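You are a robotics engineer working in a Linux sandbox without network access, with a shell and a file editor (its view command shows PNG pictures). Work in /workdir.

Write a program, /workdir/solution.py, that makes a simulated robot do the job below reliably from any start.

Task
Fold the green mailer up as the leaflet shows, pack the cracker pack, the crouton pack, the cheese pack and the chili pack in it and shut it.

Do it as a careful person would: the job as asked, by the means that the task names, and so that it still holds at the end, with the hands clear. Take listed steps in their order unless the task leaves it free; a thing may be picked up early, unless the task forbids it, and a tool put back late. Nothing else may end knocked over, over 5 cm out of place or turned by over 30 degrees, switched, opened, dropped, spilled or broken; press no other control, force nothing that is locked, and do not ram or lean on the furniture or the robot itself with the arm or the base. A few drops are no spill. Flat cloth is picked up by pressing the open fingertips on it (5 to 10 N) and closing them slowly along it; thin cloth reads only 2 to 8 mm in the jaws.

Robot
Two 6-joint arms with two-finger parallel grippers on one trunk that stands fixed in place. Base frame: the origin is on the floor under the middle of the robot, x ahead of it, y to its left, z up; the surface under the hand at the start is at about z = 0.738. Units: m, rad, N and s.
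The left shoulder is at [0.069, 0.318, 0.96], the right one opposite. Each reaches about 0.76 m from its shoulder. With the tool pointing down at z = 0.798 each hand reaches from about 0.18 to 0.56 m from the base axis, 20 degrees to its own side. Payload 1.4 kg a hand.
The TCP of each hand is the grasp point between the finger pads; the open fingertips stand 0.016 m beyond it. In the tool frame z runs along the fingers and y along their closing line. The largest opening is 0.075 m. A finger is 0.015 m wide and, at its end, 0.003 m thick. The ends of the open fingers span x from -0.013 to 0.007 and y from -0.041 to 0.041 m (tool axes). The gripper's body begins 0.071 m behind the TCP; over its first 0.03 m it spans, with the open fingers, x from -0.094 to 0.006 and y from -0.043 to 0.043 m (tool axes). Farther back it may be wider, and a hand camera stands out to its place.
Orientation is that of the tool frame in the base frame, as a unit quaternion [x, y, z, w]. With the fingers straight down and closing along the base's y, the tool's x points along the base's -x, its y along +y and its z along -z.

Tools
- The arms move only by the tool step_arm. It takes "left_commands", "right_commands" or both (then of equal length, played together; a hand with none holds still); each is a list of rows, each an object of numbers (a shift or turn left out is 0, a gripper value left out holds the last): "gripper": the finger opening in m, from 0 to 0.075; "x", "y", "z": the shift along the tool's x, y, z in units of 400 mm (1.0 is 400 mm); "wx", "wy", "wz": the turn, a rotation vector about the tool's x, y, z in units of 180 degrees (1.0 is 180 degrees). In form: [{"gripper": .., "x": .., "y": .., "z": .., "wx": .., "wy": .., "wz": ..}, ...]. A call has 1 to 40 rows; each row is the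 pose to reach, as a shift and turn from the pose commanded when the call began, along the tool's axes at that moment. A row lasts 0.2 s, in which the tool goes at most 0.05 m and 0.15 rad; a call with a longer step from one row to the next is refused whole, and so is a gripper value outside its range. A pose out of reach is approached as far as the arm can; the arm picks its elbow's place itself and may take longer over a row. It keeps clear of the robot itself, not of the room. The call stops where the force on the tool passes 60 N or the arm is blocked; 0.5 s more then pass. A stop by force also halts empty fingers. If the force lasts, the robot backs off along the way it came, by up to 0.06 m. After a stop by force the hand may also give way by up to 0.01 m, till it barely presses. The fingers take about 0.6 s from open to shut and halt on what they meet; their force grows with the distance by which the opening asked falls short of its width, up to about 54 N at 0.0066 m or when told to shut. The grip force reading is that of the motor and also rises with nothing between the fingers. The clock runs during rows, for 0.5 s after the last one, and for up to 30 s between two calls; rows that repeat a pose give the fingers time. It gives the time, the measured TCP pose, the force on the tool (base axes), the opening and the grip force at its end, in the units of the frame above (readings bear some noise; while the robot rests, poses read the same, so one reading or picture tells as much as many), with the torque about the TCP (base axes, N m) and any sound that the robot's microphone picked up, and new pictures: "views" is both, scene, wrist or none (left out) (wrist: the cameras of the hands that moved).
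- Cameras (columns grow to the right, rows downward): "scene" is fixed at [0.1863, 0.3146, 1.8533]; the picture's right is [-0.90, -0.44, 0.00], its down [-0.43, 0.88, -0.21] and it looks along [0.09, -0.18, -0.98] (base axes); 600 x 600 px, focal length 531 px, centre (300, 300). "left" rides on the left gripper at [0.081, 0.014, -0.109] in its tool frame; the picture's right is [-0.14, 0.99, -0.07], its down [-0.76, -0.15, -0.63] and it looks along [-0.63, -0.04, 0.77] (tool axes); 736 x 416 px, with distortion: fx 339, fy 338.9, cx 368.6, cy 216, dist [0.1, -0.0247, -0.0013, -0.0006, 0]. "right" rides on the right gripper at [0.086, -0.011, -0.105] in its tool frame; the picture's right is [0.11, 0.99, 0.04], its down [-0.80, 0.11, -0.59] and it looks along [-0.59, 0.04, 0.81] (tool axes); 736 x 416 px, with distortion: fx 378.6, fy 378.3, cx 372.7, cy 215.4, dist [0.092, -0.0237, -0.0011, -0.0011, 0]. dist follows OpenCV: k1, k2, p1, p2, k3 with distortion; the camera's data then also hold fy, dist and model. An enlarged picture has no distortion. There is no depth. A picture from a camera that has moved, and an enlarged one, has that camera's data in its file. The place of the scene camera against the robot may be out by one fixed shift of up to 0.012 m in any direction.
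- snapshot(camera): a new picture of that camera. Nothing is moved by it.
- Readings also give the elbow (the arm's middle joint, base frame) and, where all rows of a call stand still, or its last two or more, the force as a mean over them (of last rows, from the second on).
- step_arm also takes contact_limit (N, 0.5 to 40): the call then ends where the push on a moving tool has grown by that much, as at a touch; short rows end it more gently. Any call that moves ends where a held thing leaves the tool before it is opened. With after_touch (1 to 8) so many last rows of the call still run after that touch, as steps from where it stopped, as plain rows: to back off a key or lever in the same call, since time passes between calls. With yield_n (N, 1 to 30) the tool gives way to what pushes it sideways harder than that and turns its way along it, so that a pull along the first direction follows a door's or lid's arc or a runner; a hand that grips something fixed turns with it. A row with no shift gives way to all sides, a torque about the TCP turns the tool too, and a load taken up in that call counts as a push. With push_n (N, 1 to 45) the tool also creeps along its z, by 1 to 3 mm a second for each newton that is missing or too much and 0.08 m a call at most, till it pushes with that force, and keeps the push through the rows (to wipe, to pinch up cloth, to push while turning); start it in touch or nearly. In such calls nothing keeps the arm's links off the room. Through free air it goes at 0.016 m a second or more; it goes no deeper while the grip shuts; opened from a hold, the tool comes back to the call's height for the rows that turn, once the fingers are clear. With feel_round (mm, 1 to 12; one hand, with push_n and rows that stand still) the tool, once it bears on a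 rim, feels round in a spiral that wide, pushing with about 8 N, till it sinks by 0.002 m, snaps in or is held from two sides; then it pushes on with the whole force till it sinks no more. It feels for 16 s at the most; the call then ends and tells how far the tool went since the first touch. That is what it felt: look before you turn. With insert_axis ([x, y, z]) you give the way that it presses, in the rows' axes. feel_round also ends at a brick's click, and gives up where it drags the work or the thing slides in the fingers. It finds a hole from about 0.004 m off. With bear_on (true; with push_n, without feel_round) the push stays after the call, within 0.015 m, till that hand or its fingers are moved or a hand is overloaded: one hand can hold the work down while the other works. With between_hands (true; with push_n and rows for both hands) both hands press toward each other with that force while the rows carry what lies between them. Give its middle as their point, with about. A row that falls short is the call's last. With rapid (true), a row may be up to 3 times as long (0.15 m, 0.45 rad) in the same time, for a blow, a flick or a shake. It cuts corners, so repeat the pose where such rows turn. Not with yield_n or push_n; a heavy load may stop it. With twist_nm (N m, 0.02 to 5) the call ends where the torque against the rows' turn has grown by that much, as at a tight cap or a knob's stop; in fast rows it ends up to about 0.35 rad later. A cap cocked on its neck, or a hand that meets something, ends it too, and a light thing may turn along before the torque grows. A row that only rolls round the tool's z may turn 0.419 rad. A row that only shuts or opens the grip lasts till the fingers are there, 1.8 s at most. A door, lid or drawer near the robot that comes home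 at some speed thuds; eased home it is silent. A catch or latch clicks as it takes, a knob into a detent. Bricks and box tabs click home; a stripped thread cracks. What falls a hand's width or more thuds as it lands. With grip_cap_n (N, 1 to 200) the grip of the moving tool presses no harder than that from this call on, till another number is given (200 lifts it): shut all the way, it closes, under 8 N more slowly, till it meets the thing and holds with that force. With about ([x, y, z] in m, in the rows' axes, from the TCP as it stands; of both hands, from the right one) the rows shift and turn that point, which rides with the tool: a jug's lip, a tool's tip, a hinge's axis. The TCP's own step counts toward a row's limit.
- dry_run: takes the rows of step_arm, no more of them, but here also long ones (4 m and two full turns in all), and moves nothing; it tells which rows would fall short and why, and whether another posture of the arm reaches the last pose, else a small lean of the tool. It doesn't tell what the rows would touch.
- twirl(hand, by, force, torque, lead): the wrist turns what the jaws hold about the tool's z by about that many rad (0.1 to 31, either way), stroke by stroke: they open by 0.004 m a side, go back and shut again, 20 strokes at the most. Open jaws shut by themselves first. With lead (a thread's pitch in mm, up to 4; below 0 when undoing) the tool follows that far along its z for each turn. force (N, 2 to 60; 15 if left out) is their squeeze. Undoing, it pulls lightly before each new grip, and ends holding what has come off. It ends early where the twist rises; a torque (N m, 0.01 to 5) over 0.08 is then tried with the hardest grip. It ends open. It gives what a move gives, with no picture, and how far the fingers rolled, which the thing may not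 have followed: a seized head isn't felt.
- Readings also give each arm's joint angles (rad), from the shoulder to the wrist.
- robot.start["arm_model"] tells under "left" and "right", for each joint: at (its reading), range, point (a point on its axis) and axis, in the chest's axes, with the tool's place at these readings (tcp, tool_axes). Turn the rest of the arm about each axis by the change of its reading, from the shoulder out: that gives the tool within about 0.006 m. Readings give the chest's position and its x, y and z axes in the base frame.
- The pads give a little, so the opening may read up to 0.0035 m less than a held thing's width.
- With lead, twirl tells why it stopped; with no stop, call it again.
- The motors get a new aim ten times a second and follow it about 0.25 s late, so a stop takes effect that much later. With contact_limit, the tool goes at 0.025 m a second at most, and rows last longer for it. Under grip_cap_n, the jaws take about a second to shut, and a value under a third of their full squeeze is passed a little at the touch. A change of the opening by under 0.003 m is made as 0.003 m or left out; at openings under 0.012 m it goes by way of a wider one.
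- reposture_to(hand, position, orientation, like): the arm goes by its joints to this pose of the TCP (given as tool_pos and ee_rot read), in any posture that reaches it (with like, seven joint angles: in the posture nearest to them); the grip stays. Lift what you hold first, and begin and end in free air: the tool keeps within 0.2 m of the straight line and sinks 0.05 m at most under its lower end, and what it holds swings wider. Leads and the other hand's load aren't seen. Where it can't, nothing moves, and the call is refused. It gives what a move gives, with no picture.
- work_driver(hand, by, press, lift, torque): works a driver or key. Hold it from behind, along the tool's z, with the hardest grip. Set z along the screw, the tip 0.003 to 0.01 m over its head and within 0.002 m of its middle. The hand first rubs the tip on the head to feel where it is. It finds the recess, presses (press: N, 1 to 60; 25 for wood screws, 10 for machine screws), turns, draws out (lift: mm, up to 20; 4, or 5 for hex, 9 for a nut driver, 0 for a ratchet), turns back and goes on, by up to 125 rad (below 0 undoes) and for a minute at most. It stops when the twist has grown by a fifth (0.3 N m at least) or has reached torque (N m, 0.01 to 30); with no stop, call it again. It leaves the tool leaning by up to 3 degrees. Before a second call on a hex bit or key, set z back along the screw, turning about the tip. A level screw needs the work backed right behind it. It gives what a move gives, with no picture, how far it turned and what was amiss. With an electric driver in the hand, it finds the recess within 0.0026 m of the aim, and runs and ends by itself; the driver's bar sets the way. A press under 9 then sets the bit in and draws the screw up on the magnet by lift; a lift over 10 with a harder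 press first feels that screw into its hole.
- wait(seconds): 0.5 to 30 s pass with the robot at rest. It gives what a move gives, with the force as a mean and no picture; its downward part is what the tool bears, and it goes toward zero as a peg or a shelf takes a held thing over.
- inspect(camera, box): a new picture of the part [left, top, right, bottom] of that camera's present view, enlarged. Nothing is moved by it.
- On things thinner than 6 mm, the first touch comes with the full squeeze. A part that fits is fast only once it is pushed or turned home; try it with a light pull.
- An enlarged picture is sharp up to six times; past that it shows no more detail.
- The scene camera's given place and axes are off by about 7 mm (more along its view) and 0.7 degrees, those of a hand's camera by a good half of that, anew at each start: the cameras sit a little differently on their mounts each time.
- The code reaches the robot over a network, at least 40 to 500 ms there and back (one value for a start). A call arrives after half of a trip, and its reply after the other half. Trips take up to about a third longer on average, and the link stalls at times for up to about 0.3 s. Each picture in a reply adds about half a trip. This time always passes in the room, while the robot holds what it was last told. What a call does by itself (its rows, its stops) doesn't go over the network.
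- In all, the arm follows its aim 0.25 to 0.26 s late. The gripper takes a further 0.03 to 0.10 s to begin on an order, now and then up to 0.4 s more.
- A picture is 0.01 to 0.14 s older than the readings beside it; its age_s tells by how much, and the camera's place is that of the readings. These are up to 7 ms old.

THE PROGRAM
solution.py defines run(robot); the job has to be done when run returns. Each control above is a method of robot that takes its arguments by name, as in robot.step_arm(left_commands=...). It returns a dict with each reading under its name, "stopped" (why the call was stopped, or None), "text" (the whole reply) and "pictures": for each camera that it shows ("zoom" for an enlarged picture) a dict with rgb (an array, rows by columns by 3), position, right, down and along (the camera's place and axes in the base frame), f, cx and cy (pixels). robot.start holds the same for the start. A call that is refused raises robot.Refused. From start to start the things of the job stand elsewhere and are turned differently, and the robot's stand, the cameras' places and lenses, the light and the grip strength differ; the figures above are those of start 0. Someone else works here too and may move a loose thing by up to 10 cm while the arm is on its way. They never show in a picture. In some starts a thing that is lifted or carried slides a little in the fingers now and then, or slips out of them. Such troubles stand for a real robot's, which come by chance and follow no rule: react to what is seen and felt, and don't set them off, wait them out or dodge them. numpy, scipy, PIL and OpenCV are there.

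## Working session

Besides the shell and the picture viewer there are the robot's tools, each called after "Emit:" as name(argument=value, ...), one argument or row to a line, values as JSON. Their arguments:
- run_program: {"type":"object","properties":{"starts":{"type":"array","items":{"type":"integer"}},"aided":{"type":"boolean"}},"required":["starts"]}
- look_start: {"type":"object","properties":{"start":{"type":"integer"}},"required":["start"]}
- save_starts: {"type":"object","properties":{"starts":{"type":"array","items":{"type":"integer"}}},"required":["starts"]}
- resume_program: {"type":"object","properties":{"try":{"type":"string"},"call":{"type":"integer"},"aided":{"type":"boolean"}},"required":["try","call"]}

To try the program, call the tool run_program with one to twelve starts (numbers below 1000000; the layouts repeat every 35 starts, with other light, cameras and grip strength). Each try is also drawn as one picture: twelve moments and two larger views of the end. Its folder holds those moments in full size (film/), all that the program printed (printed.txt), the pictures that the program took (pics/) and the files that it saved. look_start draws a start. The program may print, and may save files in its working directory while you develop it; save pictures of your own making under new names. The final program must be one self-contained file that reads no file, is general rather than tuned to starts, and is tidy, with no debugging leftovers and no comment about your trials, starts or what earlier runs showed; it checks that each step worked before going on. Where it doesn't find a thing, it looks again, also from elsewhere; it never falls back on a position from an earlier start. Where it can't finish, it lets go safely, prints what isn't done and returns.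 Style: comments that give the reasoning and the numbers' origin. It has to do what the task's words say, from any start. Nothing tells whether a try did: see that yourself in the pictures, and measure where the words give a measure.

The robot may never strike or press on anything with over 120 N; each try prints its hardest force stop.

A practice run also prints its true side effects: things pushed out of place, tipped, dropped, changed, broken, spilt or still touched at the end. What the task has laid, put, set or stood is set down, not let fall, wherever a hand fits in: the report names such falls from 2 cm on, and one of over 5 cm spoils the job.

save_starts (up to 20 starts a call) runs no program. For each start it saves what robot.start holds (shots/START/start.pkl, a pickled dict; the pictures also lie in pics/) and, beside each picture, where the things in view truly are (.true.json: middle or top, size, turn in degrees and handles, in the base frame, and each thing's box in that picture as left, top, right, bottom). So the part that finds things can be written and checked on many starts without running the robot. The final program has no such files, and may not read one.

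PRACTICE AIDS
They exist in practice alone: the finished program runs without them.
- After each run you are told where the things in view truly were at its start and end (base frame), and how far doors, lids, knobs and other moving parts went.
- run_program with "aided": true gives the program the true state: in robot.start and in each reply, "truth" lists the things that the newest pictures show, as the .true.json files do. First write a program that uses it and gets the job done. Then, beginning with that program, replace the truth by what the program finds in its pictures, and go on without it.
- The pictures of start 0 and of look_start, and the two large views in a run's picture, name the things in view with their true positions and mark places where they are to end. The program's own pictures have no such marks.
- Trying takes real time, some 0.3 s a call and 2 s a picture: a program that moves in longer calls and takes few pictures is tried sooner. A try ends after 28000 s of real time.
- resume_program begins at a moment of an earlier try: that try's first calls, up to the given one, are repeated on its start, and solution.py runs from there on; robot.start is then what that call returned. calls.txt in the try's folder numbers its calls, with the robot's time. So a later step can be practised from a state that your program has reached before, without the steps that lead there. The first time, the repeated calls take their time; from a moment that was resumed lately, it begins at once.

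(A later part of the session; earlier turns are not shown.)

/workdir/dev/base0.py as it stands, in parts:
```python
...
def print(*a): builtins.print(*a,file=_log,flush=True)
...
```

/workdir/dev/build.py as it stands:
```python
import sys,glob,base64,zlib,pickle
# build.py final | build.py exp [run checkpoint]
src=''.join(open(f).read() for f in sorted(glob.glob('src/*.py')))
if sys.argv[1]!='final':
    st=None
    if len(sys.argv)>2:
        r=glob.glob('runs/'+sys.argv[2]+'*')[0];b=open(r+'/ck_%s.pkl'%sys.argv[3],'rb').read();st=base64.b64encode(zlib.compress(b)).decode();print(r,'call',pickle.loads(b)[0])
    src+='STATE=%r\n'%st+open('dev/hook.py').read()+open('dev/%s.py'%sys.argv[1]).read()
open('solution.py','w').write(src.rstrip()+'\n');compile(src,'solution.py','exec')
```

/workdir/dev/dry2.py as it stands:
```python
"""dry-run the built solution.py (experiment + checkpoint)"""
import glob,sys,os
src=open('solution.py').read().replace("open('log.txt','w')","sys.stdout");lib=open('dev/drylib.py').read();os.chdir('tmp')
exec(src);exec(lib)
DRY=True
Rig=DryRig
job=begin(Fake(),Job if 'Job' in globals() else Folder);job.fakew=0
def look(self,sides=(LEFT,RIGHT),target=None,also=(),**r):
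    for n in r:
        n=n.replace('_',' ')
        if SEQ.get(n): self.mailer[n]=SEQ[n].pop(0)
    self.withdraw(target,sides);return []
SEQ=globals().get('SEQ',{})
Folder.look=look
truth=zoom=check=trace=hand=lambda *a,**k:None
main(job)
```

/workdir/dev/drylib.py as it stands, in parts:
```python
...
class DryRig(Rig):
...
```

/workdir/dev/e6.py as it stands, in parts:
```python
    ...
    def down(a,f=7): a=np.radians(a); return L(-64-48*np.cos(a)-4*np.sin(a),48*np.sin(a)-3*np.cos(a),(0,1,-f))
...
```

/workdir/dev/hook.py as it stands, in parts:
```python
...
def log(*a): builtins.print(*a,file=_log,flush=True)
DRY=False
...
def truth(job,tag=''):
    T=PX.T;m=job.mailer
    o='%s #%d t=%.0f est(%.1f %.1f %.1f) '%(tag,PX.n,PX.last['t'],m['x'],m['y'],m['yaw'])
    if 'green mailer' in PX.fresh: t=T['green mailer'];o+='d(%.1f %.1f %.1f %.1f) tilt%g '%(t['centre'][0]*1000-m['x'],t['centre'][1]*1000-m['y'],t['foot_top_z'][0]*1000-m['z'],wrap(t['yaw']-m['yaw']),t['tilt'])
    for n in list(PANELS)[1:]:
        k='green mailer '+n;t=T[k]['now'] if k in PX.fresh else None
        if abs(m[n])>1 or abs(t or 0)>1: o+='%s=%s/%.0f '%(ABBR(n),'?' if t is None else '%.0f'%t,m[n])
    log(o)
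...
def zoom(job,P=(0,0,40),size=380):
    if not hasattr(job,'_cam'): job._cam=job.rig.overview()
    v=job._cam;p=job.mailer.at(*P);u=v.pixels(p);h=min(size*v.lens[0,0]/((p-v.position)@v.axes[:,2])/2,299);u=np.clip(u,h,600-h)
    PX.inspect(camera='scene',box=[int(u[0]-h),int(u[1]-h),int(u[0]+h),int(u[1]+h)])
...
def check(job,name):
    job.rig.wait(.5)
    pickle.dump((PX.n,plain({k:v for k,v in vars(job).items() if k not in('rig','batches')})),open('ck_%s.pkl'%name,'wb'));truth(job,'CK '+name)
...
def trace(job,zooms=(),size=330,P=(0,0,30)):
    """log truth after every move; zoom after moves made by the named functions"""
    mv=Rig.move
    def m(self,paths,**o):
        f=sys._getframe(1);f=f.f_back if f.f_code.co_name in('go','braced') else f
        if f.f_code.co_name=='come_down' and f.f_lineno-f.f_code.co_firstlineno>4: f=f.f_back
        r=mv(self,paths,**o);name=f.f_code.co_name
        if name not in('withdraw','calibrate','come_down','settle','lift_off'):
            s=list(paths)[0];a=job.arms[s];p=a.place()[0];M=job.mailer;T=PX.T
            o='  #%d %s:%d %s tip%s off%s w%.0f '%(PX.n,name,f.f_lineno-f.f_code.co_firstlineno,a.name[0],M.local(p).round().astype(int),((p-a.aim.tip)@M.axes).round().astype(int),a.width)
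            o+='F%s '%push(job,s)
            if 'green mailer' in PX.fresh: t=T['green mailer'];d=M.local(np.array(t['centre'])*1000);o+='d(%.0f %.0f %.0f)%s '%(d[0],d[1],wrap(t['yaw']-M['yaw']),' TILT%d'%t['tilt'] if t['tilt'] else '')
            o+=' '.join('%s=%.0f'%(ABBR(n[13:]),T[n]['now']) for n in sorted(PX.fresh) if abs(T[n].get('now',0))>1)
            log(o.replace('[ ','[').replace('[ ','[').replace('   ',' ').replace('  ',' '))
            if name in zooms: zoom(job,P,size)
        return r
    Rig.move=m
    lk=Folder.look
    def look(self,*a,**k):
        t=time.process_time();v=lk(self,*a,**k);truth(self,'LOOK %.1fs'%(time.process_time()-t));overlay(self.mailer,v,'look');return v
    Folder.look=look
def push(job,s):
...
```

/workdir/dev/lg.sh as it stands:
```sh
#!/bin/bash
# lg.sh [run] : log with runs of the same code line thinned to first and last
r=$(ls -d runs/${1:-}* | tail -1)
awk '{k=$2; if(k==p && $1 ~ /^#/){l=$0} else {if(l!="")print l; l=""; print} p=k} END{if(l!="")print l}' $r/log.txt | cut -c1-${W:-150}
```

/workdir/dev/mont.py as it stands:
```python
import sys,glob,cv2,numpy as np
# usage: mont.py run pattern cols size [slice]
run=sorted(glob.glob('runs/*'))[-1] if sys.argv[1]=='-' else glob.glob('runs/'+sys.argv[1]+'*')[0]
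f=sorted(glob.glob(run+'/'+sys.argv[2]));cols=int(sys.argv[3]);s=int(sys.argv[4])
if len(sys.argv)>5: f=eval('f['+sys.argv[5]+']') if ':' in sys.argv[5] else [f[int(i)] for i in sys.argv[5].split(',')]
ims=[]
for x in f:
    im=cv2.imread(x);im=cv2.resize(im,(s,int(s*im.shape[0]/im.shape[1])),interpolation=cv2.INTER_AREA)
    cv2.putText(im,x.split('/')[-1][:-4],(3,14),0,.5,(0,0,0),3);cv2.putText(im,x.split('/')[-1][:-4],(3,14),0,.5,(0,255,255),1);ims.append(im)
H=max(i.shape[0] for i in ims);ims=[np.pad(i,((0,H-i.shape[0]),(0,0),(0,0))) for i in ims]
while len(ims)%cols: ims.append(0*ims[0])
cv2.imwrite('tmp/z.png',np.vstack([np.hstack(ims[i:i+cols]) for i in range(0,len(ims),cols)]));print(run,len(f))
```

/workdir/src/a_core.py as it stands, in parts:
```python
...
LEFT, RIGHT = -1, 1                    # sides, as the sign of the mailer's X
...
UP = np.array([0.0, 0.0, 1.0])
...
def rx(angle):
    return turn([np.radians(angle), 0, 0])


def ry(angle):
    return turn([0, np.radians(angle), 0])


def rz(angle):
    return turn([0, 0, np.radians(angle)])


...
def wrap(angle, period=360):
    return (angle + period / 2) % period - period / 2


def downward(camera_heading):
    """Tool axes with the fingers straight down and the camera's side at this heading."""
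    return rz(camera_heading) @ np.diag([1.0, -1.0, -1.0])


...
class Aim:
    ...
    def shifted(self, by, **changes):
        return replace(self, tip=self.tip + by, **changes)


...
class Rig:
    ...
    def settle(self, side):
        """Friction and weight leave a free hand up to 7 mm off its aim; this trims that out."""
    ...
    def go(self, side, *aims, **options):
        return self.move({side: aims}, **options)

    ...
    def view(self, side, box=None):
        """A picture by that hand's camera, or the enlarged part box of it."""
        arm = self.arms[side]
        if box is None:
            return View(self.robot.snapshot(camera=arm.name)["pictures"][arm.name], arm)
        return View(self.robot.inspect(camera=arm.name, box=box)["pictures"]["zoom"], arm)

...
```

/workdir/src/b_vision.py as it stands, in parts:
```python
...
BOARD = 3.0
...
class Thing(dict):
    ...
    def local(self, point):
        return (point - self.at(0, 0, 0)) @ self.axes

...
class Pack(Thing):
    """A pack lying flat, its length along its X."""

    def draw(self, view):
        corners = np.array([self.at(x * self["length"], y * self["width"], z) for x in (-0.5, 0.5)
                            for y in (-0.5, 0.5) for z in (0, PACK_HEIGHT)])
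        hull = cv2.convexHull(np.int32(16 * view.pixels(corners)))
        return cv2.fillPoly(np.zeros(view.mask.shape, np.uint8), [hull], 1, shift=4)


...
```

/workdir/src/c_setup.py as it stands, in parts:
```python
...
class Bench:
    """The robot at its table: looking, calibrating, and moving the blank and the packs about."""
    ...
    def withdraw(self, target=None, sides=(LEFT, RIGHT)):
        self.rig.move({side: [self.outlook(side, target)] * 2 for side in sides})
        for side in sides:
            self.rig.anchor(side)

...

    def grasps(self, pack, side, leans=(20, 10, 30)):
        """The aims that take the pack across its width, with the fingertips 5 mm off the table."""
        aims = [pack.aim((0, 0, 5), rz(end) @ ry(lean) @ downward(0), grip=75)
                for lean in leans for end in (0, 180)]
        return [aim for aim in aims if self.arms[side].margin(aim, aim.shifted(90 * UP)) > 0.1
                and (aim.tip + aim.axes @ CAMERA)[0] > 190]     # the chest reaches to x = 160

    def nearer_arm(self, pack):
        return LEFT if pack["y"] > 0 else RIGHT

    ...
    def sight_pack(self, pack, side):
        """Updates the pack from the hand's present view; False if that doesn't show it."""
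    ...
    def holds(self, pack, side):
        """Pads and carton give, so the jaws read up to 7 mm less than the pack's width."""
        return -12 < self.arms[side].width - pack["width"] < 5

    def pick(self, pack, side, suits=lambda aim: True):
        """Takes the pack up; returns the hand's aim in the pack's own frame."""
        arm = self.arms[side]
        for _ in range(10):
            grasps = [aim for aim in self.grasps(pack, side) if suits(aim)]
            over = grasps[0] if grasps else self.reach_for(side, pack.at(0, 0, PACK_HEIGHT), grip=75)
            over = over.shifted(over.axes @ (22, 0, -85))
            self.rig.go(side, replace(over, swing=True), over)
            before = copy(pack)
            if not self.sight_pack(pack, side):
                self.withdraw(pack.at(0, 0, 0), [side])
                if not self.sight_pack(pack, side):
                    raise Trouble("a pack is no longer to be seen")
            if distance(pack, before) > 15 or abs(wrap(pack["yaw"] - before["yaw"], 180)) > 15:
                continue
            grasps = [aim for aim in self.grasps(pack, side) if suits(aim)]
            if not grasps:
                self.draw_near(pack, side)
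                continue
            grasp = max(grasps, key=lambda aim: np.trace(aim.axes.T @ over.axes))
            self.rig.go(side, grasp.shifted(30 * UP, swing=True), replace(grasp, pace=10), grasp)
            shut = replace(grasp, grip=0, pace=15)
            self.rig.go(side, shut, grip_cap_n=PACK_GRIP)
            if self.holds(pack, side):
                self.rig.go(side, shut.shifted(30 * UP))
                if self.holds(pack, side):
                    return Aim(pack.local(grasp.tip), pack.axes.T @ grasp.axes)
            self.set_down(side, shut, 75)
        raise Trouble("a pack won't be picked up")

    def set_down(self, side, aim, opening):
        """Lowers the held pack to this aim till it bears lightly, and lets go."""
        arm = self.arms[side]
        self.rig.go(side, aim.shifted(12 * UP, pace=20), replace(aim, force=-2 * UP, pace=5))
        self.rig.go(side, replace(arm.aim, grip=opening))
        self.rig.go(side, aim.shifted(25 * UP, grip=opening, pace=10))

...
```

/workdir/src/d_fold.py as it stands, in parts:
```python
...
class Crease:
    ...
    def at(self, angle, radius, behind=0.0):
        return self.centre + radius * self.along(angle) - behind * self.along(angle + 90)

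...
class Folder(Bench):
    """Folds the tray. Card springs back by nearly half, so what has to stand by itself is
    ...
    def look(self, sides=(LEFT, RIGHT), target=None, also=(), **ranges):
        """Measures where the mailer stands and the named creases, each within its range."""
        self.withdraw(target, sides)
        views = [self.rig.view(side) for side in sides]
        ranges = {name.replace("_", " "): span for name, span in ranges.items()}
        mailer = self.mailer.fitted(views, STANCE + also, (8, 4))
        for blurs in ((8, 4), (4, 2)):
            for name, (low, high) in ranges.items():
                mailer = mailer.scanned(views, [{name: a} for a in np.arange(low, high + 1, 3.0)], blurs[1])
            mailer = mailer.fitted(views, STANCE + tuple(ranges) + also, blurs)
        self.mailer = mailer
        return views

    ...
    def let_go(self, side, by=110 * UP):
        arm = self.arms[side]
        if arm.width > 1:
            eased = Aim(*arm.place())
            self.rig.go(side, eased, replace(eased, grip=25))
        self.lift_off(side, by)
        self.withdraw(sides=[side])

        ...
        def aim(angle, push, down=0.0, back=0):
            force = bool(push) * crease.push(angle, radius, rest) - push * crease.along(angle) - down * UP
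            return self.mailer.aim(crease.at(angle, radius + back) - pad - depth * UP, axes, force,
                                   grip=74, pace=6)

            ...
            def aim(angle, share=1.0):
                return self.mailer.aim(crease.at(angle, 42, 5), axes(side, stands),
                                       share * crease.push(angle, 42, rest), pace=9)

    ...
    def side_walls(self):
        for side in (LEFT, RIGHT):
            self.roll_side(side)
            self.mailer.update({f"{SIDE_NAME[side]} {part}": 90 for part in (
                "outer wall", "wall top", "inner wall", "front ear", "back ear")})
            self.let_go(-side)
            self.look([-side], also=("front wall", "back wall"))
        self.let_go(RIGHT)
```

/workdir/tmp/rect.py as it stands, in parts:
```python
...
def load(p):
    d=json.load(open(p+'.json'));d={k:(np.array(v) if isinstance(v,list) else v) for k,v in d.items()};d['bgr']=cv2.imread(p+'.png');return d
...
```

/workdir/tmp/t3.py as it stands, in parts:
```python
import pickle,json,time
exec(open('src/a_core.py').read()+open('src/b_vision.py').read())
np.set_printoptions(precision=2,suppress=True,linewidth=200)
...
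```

```bash
cd /workdir && cat dev/drylib.py; W=170 dev/lg.sh 052; ls runs/052*
```

```text
from scipy.spatial import cKDTree
np.set_printoptions(precision=0,suppress=True,linewidth=200)
def cyl(a,b,r,n=10):
    d=(b-a)/np.linalg.norm(b-a);u=np.cross(d,[.3,.5,.8]);u/=np.linalg.norm(u);v=np.cross(d,u)
    return np.array([p+r*(u*np.cos(t)+v*np.sin(t)) for p in np.linspace(a,b,int(np.linalg.norm(b-a)/12)+2) for t in np.arange(n)*2*np.pi/n])
def body(arm,q,g):
    tip,R,_=arm.chain(q);P={}
    f=[]
    for z in np.arange(0,88,4.):
        x0=np.interp(z,[0,54,68,88],[-5,-55,-93,-93]);t=np.interp(z,[0,27,70],[2.5,6,23])
        f+=[(x,s*(g/2+y),-z) for x in np.linspace(x0,6,int((6-x0)/6)+2) for y in(0,t) for s in(-1,1)]
    f=np.array(f);P['tip']=tip+f[f[:,2]>-25]@R.T;P['finger']=tip+f[f[:,2]<=-25]@R.T
    P['rail']=tip+np.array([(x,y,z) for x in np.linspace(-97,6,12) for y in np.linspace(-43,43,10) for z in(-87,-104)])@R.T
    w=tip-R@WRIST_TO_TIP;c=tip+R@CAMERA
    P['cam']=np.r_[cyl(c-R[:,0]*15,c+R[:,0]*15,20),cyl(c-R[:,0]*100,c,6,4)]
    A=turn([0,0,q[0]]);W=A@turn([0,sum(q[1:4]),0]);j=w-W[:,2]*WRIST_LINK;a=q[1]+q[2];e=j-245*(A[:,0]*np.sin(a)+UP*np.cos(a))
    P['wrist']=np.r_[cyl(w+R[:,2]*80,w-R[:,2]*30,29),cyl(w,w-W[:,0]*80,32),cyl(w,j,33),cyl(j-W[:,1]*38,j+W[:,1]*38,32)];P['arm']=cyl(j,e,40)
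    return P
def cloud(m):
    G=np.argwhere(PANEL_MAP[::2,::2]>=0)[:,::-1]*2.-350;G=np.c_[G,0*G[:,0]];L=panel_at(G);F=list(m.frames().values())
    return np.array([F[l][0]@p+F[l][1] for p,l in zip(G,L)]),L
def say(*a,last=[0]):
    if a!=last[0]: print(*a)
    last[0]=a
class Fake:
    Refused=KeyError
    start={h+k:v for h,y in(('left',.3),('right',-.3)) for k,v in(('_tool_pos',[.3,y,.96]),('_ee_rot',[0,1,0,0]),('_width',.075))}
class DryRig(Rig):
    quiet=False;worst=9
    def anchor(s,side): pass
    def wait(s,t): pass
    def move(s,paths,**o):
        C,L=cloud(job.mailer);T=cKDTree(C);near={};mg=9;aa=(999,)
        for i in range(max(map(len,paths.values()))):
            pairs=[(s.arms[k],p[min(i,len(p)-1)]) for k,p in paths.items()];n=min(max(a.rows_to(x) for a,x in pairs),5)
            for a,x in pairs:
                if a.margin(x)<mg: mg=a.margin(x);q=a.command(x);mj=(a.name[0],i,int(np.minimum(q-JOINT_LOW,JOINT_HIGH-q).argmin()))
            for k in range(1,n+1 if not s.quiet else 0):
                for a,x in pairs:
                    p,R=a.between(x,k/n);a.qc=a.solve(p+R@TCP_TO_TIP,R);keep=a.aim;cc=p+R@(TCP_TO_TIP+CAMERA)
                    if cc[0]<205 and 760<cc[2]<890: near[a.name[0]+' BODY']=min(near.get(a.name[0]+' BODY',(99,)),(round(cc[0]-190),i))
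                    a.aim=replace(keep,force=0*UP);p,R=a.between(replace(x,force=0*UP),k/n);a.aim=keep;a.qa=a.solve(p+R@TCP_TO_TIP,R)
                    for part,P in body(a,a.solve(p+R@TCP_TO_TIP,R),x.grip).items():
                        if part=='tip' and not x.swing: continue
                        d,j=T.query(P,distance_upper_bound=15);c=[(d.min(),list(PANELS)[L[j[d.argmin()]]])] if d.min()<15 else []
                        c+=[((P[:,2]-job.mailer['z']).min(),'table'),(np.max([P[:,0]-160,P[:,2]-890,840-P[:,2]],0).min(),'chest')]
                        for dd,w in c:
                            if dd<12: key=a.name[0]+' '+part+'~'+w;near[key]=min(near.get(key,(99,)),(round(dd),i))
                for w,off in(('qc',15),('qa',0)):
                    B=[np.concatenate([P for n_,P in body(a,getattr(a,w,a.read),a.aim.grip).items() if w=='qa' or n_ in('wrist','arm')]) for a in s.arms.values()]
                    aa=min(aa,(round(min(200,cKDTree(B[0]).query(B[1],distance_upper_bound=70)[0].min()))-off,i,w))
            for a,x in pairs: a.aim=replace(x,swing=False);a.read=a.command(replace(x,force=0*UP));a.width=max(x.grip,job.fakew)
        s.worst=min(s.worst,mg);f=sys._getframe(1);f=f.f_back if f.f_code.co_name in('go','braced') else f
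        if mg<.08 or near or aa[0]<30: say('  ',f.f_code.co_name,('MARGIN %.2f %s'%(mg,mj))*int(mg<.08),('ARMS %d@%d %s'%aa)*int(aa[0]<30) if not s.quiet else '','; '.join('%s %d@%d'%(k,*v) for k,v in near.items()))
        return True
 #359 pin_ears:12 r tip[101 37 16] off[2 1 5] w30 F[-1.5 1.9 -13. ] d(-2 3 3) bw=92 lbe=88 lfe=88 liw=1 low=42 lwt=26 rbe=90 rfe=91 riw=1 row=32 rwt=13
 #360 ease_back:13 r tip[101 37 16] off[2 1 2] w30 F[-0.9 0.2 -11.4] d(-2 3 3) bw=92 lbe=88 lfe=88 liw=1 low=42 lwt=26 rbe=90 rfe=91 riw=1 row=32 rwt=13
 #366 ease_back:13 l tip[-102 24 25] off[-2 -2 -3] w2 F[-0.1 -0.8 -2.2] d(-1 2 2) bw=87 lbe=89 lfe=88 liw=1 low=42 lwt=26 rbe=87 rfe=89 riw=1 row=30 rwt=13
 #367 pin_ears:16 r tip[101 27 15] off[2 -6 -10] w2 F[1.3 -3.1 -2. ] d(0 1 1) bw=87 lbe=89 lfe=88 liw=1 low=42 lwt=26 rbe=90 rfe=90 riw=1 row=35 rwt=13
 #368 let_go:4 l tip[-99 24 25] off[1 0 0] w25 F[-0.4 -0.4 0.7] d(0 1 1) bw=87 lbe=89 lfe=88 liw=1 low=42 lwt=26 rbe=90 rfe=90 riw=1 row=35 rwt=13
LOOK 0.4s #372 t=729 est(398.7 -2.1 -89.1) d(-2.7 2.1 -3.1 0.1) tilt0 fw=88/88 bw=87/87 lfe=88/90 lbe=89/89 low=?/43 lwt=?/25 liw=1/0 rfe=90/90 rbe=90/87 row=35/40 rwt=13
   A 372 fw=88.1 bw=87.1
CK bw #373 t=731 est(398.7 -2.1 -89.1) d(-2.7 2.1 -3.1 0.1) tilt0 fw=88/88 bw=87/87 lfe=88/90 lbe=89/89 low=?/43 lwt=?/25 liw=1/0 rfe=90/90 rbe=90/87 row=35/40 rwt=13/25 
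 #378 roll_side:17 l tip[-250 24 37] off[-1 -1 -1] w60 F[0.8 1.3 -0.1] d(-2 -3 0) bw=87 fw=88 liw=1 low=42 lwt=26 rbe=90 rfe=90 riw=1 row=35 rwt=13
 #380 roll_side:18 l tip[-81 31 30] off[3 6 10] w42 F[1.7 0.4 -3.5] d(-0 -1 -1) bw=87 lbe=90 lfe=90 liw=40 low=90 lwt=99 rbe=90 rfe=90 riw=1 row=36 rwt=13
 #381 roll_side:20 l tip[-99 23 15] off[0 -2 3] w8 F[1.3 3.1 -19. ] d(-0 -1 0) bw=87 lbe=90 lfe=90 liw=108 low=90 lwt=72 rbe=90 rfe=90 riw=1 row=36 rwt=13
   > 382 heard: click, click
 #382 roll_side:21 l tip[-100 20 8] off[-5 -5 -4] w20 F[0.8 0.3 -25.6] d(-1 -1 -1) bw=87 lbe=90 lfe=90 liw=89 low=90 lwt=91 rbe=90 rfe=89 riw=1 row=36 rwt=13
 #383 roll_side:23 l tip[-101 25 15] off[-1 0 3] w9 F[1.5 2.3 -14.3] d(-0 -1 -1) bw=87 lbe=90 lfe=90 liw=89 low=90 lwt=92 rbe=90 rfe=90 riw=1 row=36 rwt=13
 #384 let_go:4 r tip[102 24 16] off[1 1 0] w25 F[0. -1.1 1.1] d(-0 -1 -1) bw=87 lbe=90 lfe=90 liw=89 low=90 lwt=92 rbe=87 rfe=88 riw=1 row=36 rwt=13
LOOK 0.3s #388 t=768 est(400.9 -20.5 -84.4) d(-2.9 18.5 -3.1 -5.6) tilt0 fw=88/86 bw=87/83 lfe=90/90 lbe=90/90 low=90/90 lwt=92/90 liw=89/90 rfe=88/90 rbe=87/87 row=?/40 
 #391 roll_side:17 r tip[248 25 38] off[-1 0 0] w59 F[0.2 -0.1 0.2] d(-19 -1 -6) bw=87 fw=88 lbe=90 lfe=90 liw=89 low=90 lwt=92 riw=1 row=36 rwt=13
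 #392 roll_side:18 r tip[70 32 32] off[-14 7 12] w41 F[0.9 -1.5 -1.3] d(-19 -1 -6) bw=87 lbe=90 lfe=90 liw=89 low=90 lwt=92 rbe=90 rfe=90 riw=38 row=90 rwt=99
 #393 roll_side:20 r tip[84 21 14] off[-15 -4 2] w15 F[4.1 2. -12.9] d(-19 -1 -6) bw=87 lbe=90 lfe=90 liw=89 low=90 lwt=92 rbe=90 rfe=90 riw=102 row=90 rwt=72
 #394 roll_side:21 r tip[85 16 7] off[-10 -9 -5] w20 F[4.1 -0.2 -19.5] d(-19 -1 -6) bw=87 lbe=90 lfe=90 liw=89 low=90 lwt=92 rbe=90 rfe=90 riw=101 row=89 rwt=72
 #395 roll_side:20 r tip[86 24 15] off[-14 -1 3] w13 F[3.3 2.6 -16.4] d(-19 -0 -6) bw=87 lbe=90 lfe=90 liw=89 low=90 lwt=91 rbe=90 rfe=90 riw=106 row=90 rwt=70
 #396 roll_side:21 r tip[85 17 7] off[-10 -8 -5] w20 F[4.3 -0.6 -25.3] d(-19 -0 -5) bw=87 lbe=90 lfe=90 liw=89 low=90 lwt=91 rbe=90 rfe=90 riw=106 row=90 rwt=71
 #397 roll_side:20 r tip[87 26 16] off[-13 1 4] w11 F[2.9 2.2 -16.3] d(-17 -0 -5) bw=87 lbe=90 lfe=90 liw=89 low=90 lwt=91 rbe=90 rfe=90 riw=108 row=90 rwt=70
 #398 roll_side:21 r tip[85 19 7] off[-11 -6 -5] w20 F[4.4 -1.4 -29.3] d(-17 -0 -5) bw=87 lbe=90 lfe=90 liw=89 low=90 lwt=91 rbe=90 rfe=90 riw=108 row=90 rwt=70
 #400 roll_side:25 r tip[249 25 39] off[0 0 1] w60 F[0.3 -0.3 0.4] d(-16 -0 -5) bw=87 fw=88 lbe=90 lfe=90 liw=89 low=90 lwt=91 rbe=90 row=90 rwt=70
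TROUBLE the right wall's tabs won't click home
real 227 cpu 2
calls.txt
ck_bw.pkl
film
film.png
log.txt
ov_372_look.jpg
ov_388_look.jpg
pics
printed.txt
solution.py
```

```bash
cd /workdir && python3 dev/mont.py 052 'ov_*' 2 700
```

```text
runs/052_start8 2
```

View /workdir/tmp/z.png

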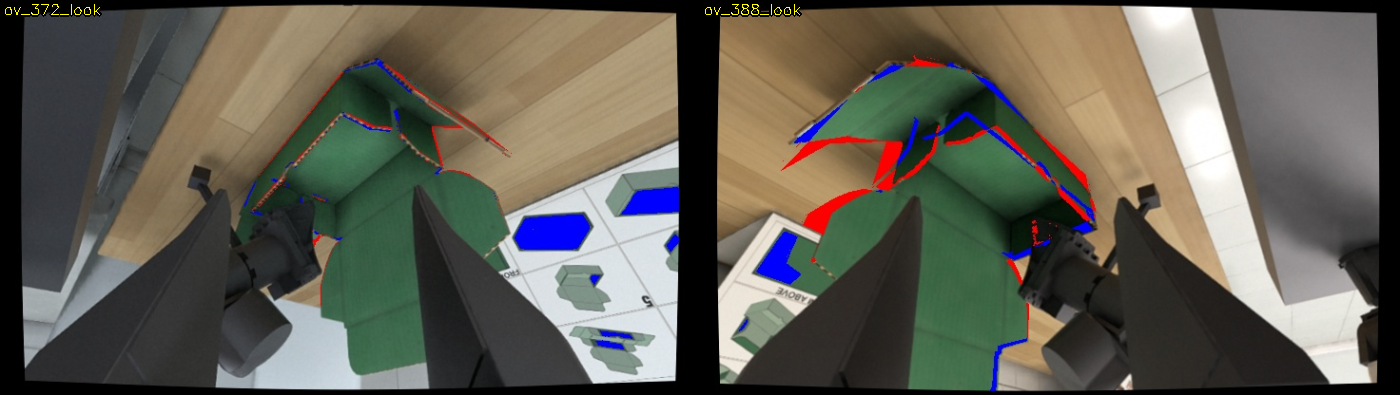

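```bash
cd /workdir && python3 - <<'E'
import re
s=open('src/d_fold.py').read()
s=s.replace('''            self.look([-side], also=("front wall", "back wall"))
        self.let_go(RIGHT)''','''            self.look([-side], also=("front wall", "back wall", "lid") + ("right outer wall", "right wall top") * (side == LEFT))
        self.let_go(RIGHT)''')
open('src/d_fold.py','w').write(s)
h=open('dev/hook.py').read()
h=h.replace('''t=time.process_time();v=lk(self,*a,**k);truth(''','''t=time.process_time();m0=dict(self.mailer);v=lk(self,*a,**k)
        open('lk_%03d.pkz'%PX.n,'wb').write(zlib.compress(pickle.dumps(dict(prior=m0,post=dict(self.mailer),k=k,T={n:PX.T[n] for n in PX.T},fresh=PX.fresh,views=[dict(lens=x.lens,position=x.position,axes=x.axes,mask=np.float16(x.mask),known=np.uint8(x.known),free=np.uint8(x.free),rgb=cv2.imencode('.jpg',x.rgb,[1,97])[1]) for x in v]))))
        truth(''')
open('dev/hook.py','w').write(h)
E
cat > dev/g8.py <<'E'
def main(job):
    trace(job)
    job.side_walls();job.look(also=('front wall','back wall','lid'));zoom(job);check(job,'tray')
E
python3 dev/build.py g8 052 bw
```

```text
runs/052_start8 call 373
```

Emit:
resume_program(
  try="052_start8",
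  call=373,
  aided=true,
)

```text
start 8: the program ran to its end; ended at 814 s after 37 calls; force stops 0; side effects: none; picture: runs/053_start8/film.png
truly, at the start (base frame, m): green mailer middle [0.374, 0.178, 0.75], turned -50.0 degrees; cracker pack middle [0.361, -0.101, 0.757], turned 89.0 degrees; green mailer inside top [0.377, 0.18, 0.751], turned -50.0 degrees; crouton pack middle [0.461, 0.555, 0.757], turned -126.0 degrees; cheese pack middle [0.566, 0.522, 0.757], turned -176.0 degrees; chili pack middle [0.421, -0.282, 0.757], turned 89.0 degrees; green mailer left outer wall middle [0.287, 0.281, 0.75], turned to 0.0 degrees (shut 90.0, open 0.0); green mailer left wall top middle [0.265, 0.308, 0.75], turned to 0.0 degrees (shut 90.0, open 0.0); green mailer left front ear middle [0.219, 0.216, 0.75], turned to -0.0 degrees (shut 90.0, open 0.0); green mailer left inner wall middle [0.243, 0.334, 0.75], turned to 0.0 degrees (shut 90.0, open 0.0); green mailer left back ear middle [0.363, 0.337, 0.75], turned to 0.0 degrees (shut 90.0, open 0.0); green mailer front wall middle [0.301, 0.116, 0.75], turned to 0.0 degrees (shut 90.0, open 0.0); green mailer right front ear middle [0.384, 0.019, 0.75], turned to -0.0 degrees (shut 90.0, open 0.0); green mailer back wall middle [0.447, 0.239, 0.75], turned to -0.0 degrees (shut 90.0, open 0.0); green mailer left lid wing middle [0.446, 0.389, 0.75], turned to 0.0 degrees (shut 90.0, open 0.0); green mailer right outer wall middle [0.461, 0.074, 0.75], turned to 0.0 degrees (shut 90.0, open 0.0)
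truly, at the end (base frame, m): green mailer middle [0.399, -0.002, 0.75], turned -89.0 degrees; cracker pack middle [0.42, -0.402, 0.757], turned -13.0 degrees; green mailer inside top [0.403, -0.001, 0.751], turned -89.0 degrees; crouton pack middle [0.461, 0.555, 0.757], turned -126.0 degrees; cheese pack middle [0.566, 0.522, 0.757], turned -176.0 degrees; chili pack middle [0.494, -0.327, 0.757], turned 176.0 degrees; green mailer right wall top middle [0.4, -0.102, 0.813], turned to 90.4 degrees (shut 90.0, open 0.0); green mailer left wall top middle [0.397, 0.099, 0.813], turned to 91.4 degrees (shut 90.0, open 0.0); green mailer right lid wing middle [0.467, -0.116, 0.877], turned to -0.7 degrees (shut 90.0, open 0.0); green mailer left lid wing middle [0.463, 0.115, 0.877], turned to 0.0 degrees (shut 90.0, open 0.0); green mailer right outer wall middle [0.4, -0.105, 0.782], turned to 89.6 degrees (shut 90.0, open 0.0); green mailer right inner wall middle [0.4, -0.098, 0.782], turned to 89.0 degrees (shut 90.0, open 0.0); green mailer left outer wall middle [0.397, 0.102, 0.782], turned to 89.6 degrees (shut 90.0, open 0.0); green mailer left inner wall middle [0.397, 0.095, 0.782], turned to 87.9 degrees (shut 90.0, open 0.0); green mailer tuck flap middle [0.467, -0.001, 0.965], turned to 0.0 degrees (shut 90.0, open 0.0); green mailer front wall middle [0.334, -0.002, 0.781], turned to 89.3 degrees (shut 90.0, open 0.0)
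truly, parts that move: green mailer left outer wall turns from 90 (shut) to 0 (open) degrees: 0 at the start, 0 to 90.4 on the way, 89.6 at the end; green mailer left wall top turns from 90 (shut) to 0 (open) degrees: 0 at the start, 0 to 99.5 on the way, 91.4 at the end; green mailer left front ear turns from 90 (shut) to 0 (open) degrees: -0 at the start, -0 to 90.3 on the way, 89.6 at the end; green mailer left inner wall turns from 90 (shut) to 0 (open) degrees: 0 at the start, 0 to 107.6 on the way, 87.9 at the end; green mailer left back ear turns from 90 (shut) to 0 (open) degrees: 0 at the start, 0 to 90 on the way, 89.6 at the end; green mailer front wall turns from 90 (shut) to 0 (open) degrees: 0 at the start, 0 to 89.3 on the way, 89.3 at the end; green mailer right front ear turns from 90 (shut) to 0 (open) degrees: -0 at the start, -0 to 91.7 on the way, 89.6 at the end; green mailer back wall turns from 90 (shut) to 0 (open) degrees: -0 at the start, -0 to 92.1 on the way, 89.3 at the end
```

```bash
cd /workdir; W=150 dev/lg.sh 053 | tail -n +8; ls runs/053*/pics; python3 dev/mont.py 053 'pics/*.png' 3 460 -3:
```

```text
LOOK 0.6s #388 t=768 est(401.9 -2.6 -90.3) d(-3.9 0.6 -3.1 0.3) tilt0 fw=88/87 bw=87/87 l=-1/-1 lfe=90/90 lbe=90/90 low=90/90 lwt=92/90 liw=89/90 rfe=
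 #391 roll_side:17 r tip[249 25 38] off[0 0 0] w60 F[0.3 -0.4 0.5] d(-1 -4 0) bw=87 fw=88 lbe=90 lfe=90 liw=89 low=90 lwt=92 riw=1 row=36 rwt=13
 #393 roll_side:18 r tip[81 31 31] off[-3 6 11] w42 F[-1.8 1.2 -5. ] d(-2 -3 1) bw=87 lbe=90 lfe=90 liw=89 low=90 lwt=92 rbe=90 rfe=90 riw=38 row=90 r
 #394 roll_side:20 r tip[99 22 14] off[-1 -3 2] w8 F[-0.3 2.5 -16.3] d(-2 -3 0) bw=87 lbe=90 lfe=90 liw=89 low=90 lwt=92 rbe=90 rfe=90 riw=110 row=90 
   > 395 heard: click, click
 #395 roll_side:21 r tip[99 18 7] off[3 -7 -5] w20 F[0.5 0.5 -24.5] d(-2 -3 0) bw=89 lbe=90 lfe=90 liw=88 low=90 lwt=92 rbe=90 rfe=90 riw=89 row=90 rw
 #396 roll_side:23 r tip[100 24 14] off[1 -1 2] w8 F[-0.8 2.3 -13.3] d(-2 -3 0) bw=89 lbe=90 lfe=90 liw=88 low=90 lwt=92 rbe=90 rfe=90 riw=89 row=90 r
 #397 let_go:4 l tip[-102 23 17] off[0 1 1] w25 F[0.1 0.3 -0.8] d(-2 -3 0) bw=89 lbe=90 lfe=90 liw=88 low=90 lwt=91 rbe=90 rfe=90 riw=89 row=90 rwt=91
LOOK 0.3s #401 t=804 est(403.0 -4.5 -89.9) d(-4.0 3.5 -3.1 -0.1) tilt0 fw=89/88 bw=89/88 lfe=?/90 lbe=90/90 low=?/90 lwt=91/90 liw=88/90 rfe=90/90 rbe
 #402 let_go:4 r tip[97 24 16] off[-1 1 2] w25 F[-0.3 1.4 -1.7] d(-2 -4 1) bw=89 fw=89 lbe=90 liw=88 lwt=91 rbe=90 rfe=90 riw=89 row=90 rwt=90
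LOOK 0.7s #407 t=812 est(402.4 -2.7 -90.2) d(-3.4 0.7 -3.1 1.2) tilt0 fw=?/88 bw=?/88 l=?/2 lfe=90/90 lbe=?/90 low=90/90 lwt=91/90 liw=88/90 rfe=90/90
CK tray #410 t=814 est(402.4 -2.7 -90.2) d(-3.4 0.7 -3.1 1.2) tilt0 fw=89/88 bw=?/88 l=?/2 lfe=?/90 lbe=?/90 low=90/90 lwt=91/90 liw=88/90 rfe=?/90 rb
real 158 cpu 3
440_right.json
440_right.png
454_left.json
454_left.png
459_left.json
459_left.png
460_right.json
460_right.png
461_scene.json
461_scene.png
462_zoom.json
462_zoom.png
runs/053_start8 3
```

View /workdir/tmp/z.png

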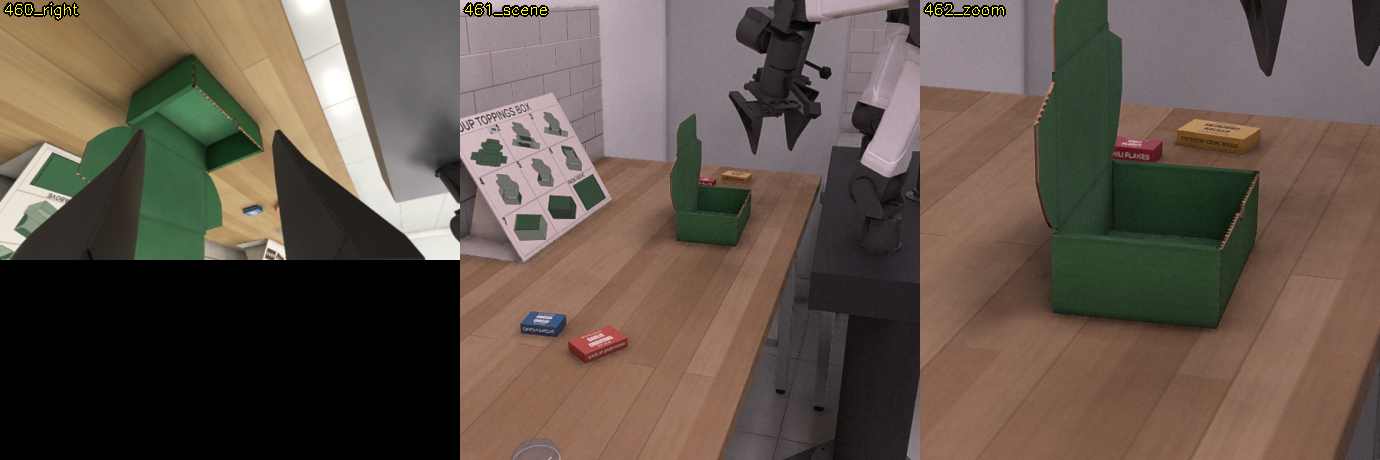

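```bash
cd /workdir && python3 - <<'E'
import json,glob,numpy as np
for s in range(20):
    T={}
    for f in glob.glob(f'shots/{s}/**/*.true.json',recursive=True):
        d=json.load(open(f));d=d.get('things',d) if isinstance(d,dict) else d
        for t in d: T[t['name']]=t
    o=''
    for n,t in sorted(T.items()):
        if n.startswith('green mailer '): continue
        c=t.get('centre') or t.get('top');o+=' %s(%d,%d,%d)'%(n[:3] if 'pack' in n or 'mailer' in n else n,c[0]*1000,c[1]*1000,t.get('yaw',0))
    print(s,o)
E
```

```text
0  che(346,575,-138) chi(416,-67,-116) cra(243,603,-112) cro(355,-247,-5) dome lid(473,822,85) gre(286,143,-90) spoon holder(211,977,-88) wooden taster spoon(212,953,-88)
1  che(299,473,-127) chi(622,21,104) cra(536,-257,66) cro(457,395,153) gre(351,107,-67)
2  che(576,-235,-65) chi(322,-256,-19) cra(418,458,-18) cro(552,336,-85) gre(499,114,137)
3  che(515,-216,59) chi(656,-97,-171) cra(674,510,86) cro(458,436,-21) gre(469,107,-72)
4  che(313,-141,-96) chi(396,-280,52) cra(313,424,-170) cro(514,482,63) gre(410,116,-57)
5  che(233,-315,-144) chi(659,294,107) cra(459,279,-115) cro(389,-349,139) gre(409,-3,-145)
6  che(394,522,158) chi(350,-47,-174) cra(341,625,-138) cro(450,-117,95) gre(360,224,-65)
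7  che(442,560,-60) chi(425,-139,126) cra(202,550,14) cro(590,-14,-62) dome lid(213,849,64) gre(343,227,-67) wooden taster spoon(124,867,-100)
8  che(566,522,-176) chi(421,-282,89) cra(361,-101,89) cro(461,555,-126) gre(374,178,-50)
9  che(579,403,-174) chi(298,-190,80) cra(268,344,18) cro(406,-169,173) gre(392,146,-101)
10  che(519,344,127) chi(295,-275,-155) cra(349,312,-150) cro(571,-160,153) gre(348,-15,-67)
11  che(315,-267,27) chi(549,426,119) cra(679,123,146) cro(444,-319,-148) gre(366,16,-122)
12  che(423,-224,139) chi(326,-251,127) cra(663,166,172) cro(521,398,-82) gre(404,84,-120)
13  che(466,-106,-176) chi(653,-73,27) cra(492,532,-97) cro(641,445,-77) gre(461,229,-83)
14  che(371,-203,131) chi(329,488,67) cra(416,-54,-130) cro(522,341,-112) gre(285,151,-93)
15  che(337,-187,43) chi(673,383,-27) cra(573,-245,128) cro(438,470,107) gre(415,97,-128)
16  che(371,-161,-171) chi(429,488,34) cra(366,-297,-48) cro(381,626,43) gre(312,136,-101)
17  che(433,-239,-99) chi(591,412,70) cra(594,-132,-91) cro(719,445,31) gre(529,104,45) wooden taster spoon(513,840,-95)
18  che(297,-129,-26) chi(425,-137,80) cra(409,478,-153) cro(243,411,7) gre(300,134,-110)
19  che(506,-262,-1) chi(355,-306,150) cra(495,449,-127) cro(757,303,-55) gre(423,88,-97)
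```

```bash
cd /workdir && python3 - <<'E'
s=open('src/c_setup.py').read()
s=s.replace('''    def grasps(self, pack, side, leans=(20, 10, 30)):
        """The aims that take the pack across its width, with the fingertips 5 mm off the table."""
        aims = [pack.aim((0, 0, 5), rz(end) @ ry(lean) @ downward(0), grip=75)
                for lean in leans for end in (0, 180)]''','''    def grasps(self, pack, side, leans):
        """The aims that take the pack by its sides or ends, the fingertips 5 mm off the table."""
        aims = [pack.aim((0, 0, 5), rz(end + 90 * pack["endwise"]) @ ry(lean) @ downward(0), grip=75)
                for lean in leans for end in (0, 180)]''')
s=s.replace('''        return -12 < self.arms[side].width - pack["width"] < 5''','''        return -12 < self.arms[side].width - pack.span < 5''')
s=s.replace('def pick(self, pack, side, suits=lambda aim: True):','def pick(self, pack, side, leans=(20, 10, 30)):')
s=s.replace('[aim for aim in self.grasps(pack, side) if suits(aim)]','self.grasps(pack, side, leans)')
open('src/c_setup.py','w').write(s)
s=open('src/b_vision.py').read()
s=s.replace('''    """A pack lying flat, its length along its X."""
''','''    """A pack lying flat, its length along its X."""

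    @property
    def span(self):
        """Its size between the jaws."""
        return self["length" if self["endwise"] else "width"]
''')
open('src/b_vision.py','w').write(s)
s=open('src/d_fold.py').read()
s=s.replace('''        self.withdraw(target, sides)
        views = [self.rig.view(side) for side in sides]
        ranges''','''        self.withdraw(target, sides)
        return self.measure([self.rig.view(side) for side in sides], also, **ranges)

    def measure(self, views, also=(), **ranges):
        ranges''')
open('src/d_fold.py','w').write(s)
s=open('dev/hook.py').read()
s=s.replace('lk=Folder.look','lk=Folder.measure').replace('Folder.look=look','Folder.measure=look').replace("post=dict(self.mailer),k=k,","post=dict(self.mailer),k=k,also=a[1:],")
s+='''def packs(job,tag=''):
    if DRY: return
    log('   P',PX.n,tag,*['%s%s %.0f t%.0f%s'%(n[:3],job.mailer.local(np.array(t['centre'])*1000).round().astype(int),wrap(t['yaw']-job.mailer['yaw'],180),t.get('tilt',0),'' if n in PX.fresh else '?') for n,t in sorted(PX.T.items()) if n.endswith('pack')])
'''
open('dev/hook.py','w').write(s)
s=open('dev/dry2.py').read()
s=s.replace("Folder.look=look","Folder.look=look;Folder.measure=lambda *a,**k:[];DryRig.view=lambda *a:None;Bench.sight_pack=Bench.holds=lambda *a:True")
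open('dev/dry2.py','w').write(s)
E
cat > src/e_pack.py <<'E'


# ---------------------------------------------------------------- packing

class Packer(Folder):
    """Lays the packs flat in the tray, their lengths along it: the larger two at the back and
    the smaller two before them. That leaves room at the walls for the lid's wings and flap."""

    def berth(self, pack, side, column):
        """The aim that sets the held pack down. The hand leans toward the robot, or its wrist
        would meet the standing lid: in the back row by tilting the pack on its front edge."""
        if pack["endwise"]:
            return self.mailer.aim((37 * column, -25, BOARD + 5), rx(20) @ downward(-90))
        edge = np.array([43 * column, 57 - pack["width"], BOARD])
        return self.mailer.aim(edge + rx(20) @ (0, pack["width"] / 2, 5),
                               rx(20) @ ry(20 * side) @ downward(90 * side - 90))

    def stow(self, pack, column):
        side = self.nearer_arm(pack)
        arm = self.arms[side]
        self.pick(pack, side, [20])

        def hover(x, **more):
            return replace(self.berth(pack, side, column), tip=self.mailer.at(x, -25 * pack["endwise"], 95), **more)

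        self.rig.go(side, arm.aim.shifted(25 * UP), hover(210 * side, swing=True, pace=25), *[hover(40 * column, pace=20)] * 2)
        self.measure([self.rig.view(hand) for hand in self.arms])
        berth = self.berth(pack, side, column)
        self.rig.go(side, *[berth.shifted(self.mailer.axes @ (0, -6, 28), pace=15)] * 2)
        self.rig.settle(side)
        self.set_down(side, berth, arm.width + 12)
        self.rig.go(side, hover(40 * column, grip=arm.aim.grip), hover(190 * side, grip=arm.aim.grip))

    def pack_up(self):
        for pack in self.packs:
            self.withdraw(pack.at(0, 0, 0), [self.nearer_arm(pack)])
            self.sight_pack(pack, self.nearer_arm(pack))
        self.packs.sort(key=lambda pack: -pack["length"] * pack["width"])
        for endwise, row in enumerate((self.packs[:2], self.packs[2:])):
            for column, pack in zip((LEFT, RIGHT), sorted(row, key=lambda pack: -pack["y"])):
                pack["endwise"] = endwise
                self.look()
                self.stow(pack, column)
        self.look()


class Job(Packer):
    pass
E
cat > dev/h1.py <<'E'
def main(job):
    trace(job,('set_down',),300)
    sp=Bench.sight_pack
    def sight(s,p,side):
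        r=sp(s,p,side);log('   sight',r,job.mailer.local(p.at(0,0,0))[:2],'%.0f %.1f %.1f'%(wrap(p['yaw']-job.mailer['yaw'],180),p['length'],p['width']));packs(job);return r
    Bench.sight_pack=sight
    if DRY:
        dn=Bench.draw_near
        def d(s,p,side): dn(s,p,side);p['x']-=40;p['y']-=60
        Bench.draw_near=d
    job.pack_up();packs(job);check(job,'packed')
E
python3 dev/build.py h1 053 tray; python3 dev/dry2.py | cut -c1-200
```

```text
runs/053_start8 call 410
   sight True [-565.   64.] -37 118.0 65.0
   sight True [-533.  173.] -90 75.0 70.0
   sight True [402.  19.] 74 74.3 44.0
   sight True [327.  94.] 86 52.1 36.7
   sight True [-565.   64.] -37 118.0 65.0
   sight True [-533.  173.] -90 75.0 70.0
   sight True [-473.  133.] -90 75.0 70.0
   sight True [327.  94.] 86 52.1 36.7
   set_down   r finger~front wall 10@1
   set_down   r finger~front wall 9@0
   set_down   r finger~front wall 12@0
   sight True [402.  19.] 74 74.3 44.0
   set_down   r finger~front wall 11@1
   set_down   r finger~front wall 11@0
```

Emit:
resume_program(
  try="053_start8",
  call=410,
  aided=true,
)

```text
start 8: the program ran to its end; ended at 960 s after 97 calls; force stops 0; side effects: none; picture: runs/054_start8/film.png
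truly, at the start (base frame, m): green mailer middle [0.374, 0.178, 0.75], turned -50.0 degrees; cracker pack middle [0.361, -0.101, 0.757], turned 89.0 degrees; green mailer inside top [0.377, 0.18, 0.751], turned -50.0 degrees; crouton pack middle [0.461, 0.555, 0.757], turned -126.0 degrees; cheese pack middle [0.566, 0.522, 0.757], turned -176.0 degrees; chili pack middle [0.421, -0.282, 0.757], turned 89.0 degrees; green mailer left outer wall middle [0.287, 0.281, 0.75], turned to 0.0 degrees (shut 90.0, open 0.0); green mailer left wall top middle [0.265, 0.308, 0.75], turned to 0.0 degrees (shut 90.0, open 0.0); green mailer left front ear middle [0.219, 0.216, 0.75], turned to -0.0 degrees (shut 90.0, open 0.0); green mailer left inner wall middle [0.243, 0.334, 0.75], turned to 0.0 degrees (shut 90.0, open 0.0); green mailer left back ear middle [0.363, 0.337, 0.75], turned to 0.0 degrees (shut 90.0, open 0.0); green mailer front wall middle [0.301, 0.116, 0.75], turned to 0.0 degrees (shut 90.0, open 0.0); green mailer right front ear middle [0.384, 0.019, 0.75], turned to -0.0 degrees (shut 90.0, open 0.0); green mailer back wall middle [0.447, 0.239, 0.75], turned to -0.0 degrees (shut 90.0, open 0.0); green mailer left lid wing middle [0.446, 0.389, 0.75], turned to 0.0 degrees (shut 90.0, open 0.0); green mailer right outer wall middle [0.461, 0.074, 0.75], turned to 0.0 degrees (shut 90.0, open 0.0)
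truly, at the end (base frame, m): green mailer middle [0.399, -0.002, 0.75], turned -89.0 degrees; cracker pack middle [0.429, -0.048, 0.76], turned 91.0 degrees; green mailer inside top [0.403, -0.002, 0.751], turned -89.0 degrees; crouton pack middle [0.427, 0.048, 0.76], turned 91.0 degrees; cheese pack middle [0.366, 0.037, 0.76], turned 90.0 degrees; chili pack middle [0.371, -0.04, 0.76], turned 91.0 degrees; green mailer right wall top middle [0.4, -0.102, 0.813], turned to 90.4 degrees (shut 90.0, open 0.0); green mailer left wall top middle [0.398, 0.099, 0.813], turned to 91.4 degrees (shut 90.0, open 0.0); green mailer right lid wing middle [0.466, -0.116, 0.877], turned to -0.7 degrees (shut 90.0, open 0.0); green mailer left lid wing middle [0.464, 0.115, 0.877], turned to 0.0 degrees (shut 90.0, open 0.0); green mailer right outer wall middle [0.4, -0.105, 0.782], turned to 89.6 degrees (shut 90.0, open 0.0); green mailer right inner wall middle [0.4, -0.098, 0.782], turned to 89.0 degrees (shut 90.0, open 0.0); green mailer left outer wall middle [0.398, 0.102, 0.782], turned to 89.6 degrees (shut 90.0, open 0.0); green mailer left inner wall middle [0.398, 0.095, 0.782], turned to 87.9 degrees (shut 90.0, open 0.0); green mailer tuck flap middle [0.467, -0.001, 0.965], turned to 0.0 degrees (shut 90.0, open 0.0); green mailer front wall middle [0.334, -0.002, 0.781], turned to 89.4 degrees (shut 90.0, open 0.0)
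truly, parts that move: green mailer left outer wall turns from 90 (shut) to 0 (open) degrees: 0 at the start, 0 to 90.4 on the way, 89.6 at the end; green mailer left wall top turns from 90 (shut) to 0 (open) degrees: 0 at the start, 0 to 99.5 on the way, 91.4 at the end; green mailer left front ear turns from 90 (shut) to 0 (open) degrees: -0 at the start, -0 to 90 on the way, 89.6 at the end; green mailer left inner wall turns from 90 (shut) to 0 (open) degrees: 0 at the start, 0 to 107.6 on the way, 87.9 at the end; green mailer left back ear turns from 90 (shut) to 0 (open) degrees: 0 at the start, 0 to 90 on the way, 89.6 at the end; green mailer front wall turns from 90 (shut) to 0 (open) degrees: 0 at the start, 0 to 89.4 on the way, 89.4 at the end; green mailer right front ear turns from 90 (shut) to 0 (open) degrees: -0 at the start, -0 to 90.3 on the way, 89.6 at the end; green mailer back wall turns from 90 (shut) to 0 (open) degrees: -0 at the start, -0 to 89.4 on the way, 89.4 at the end
```

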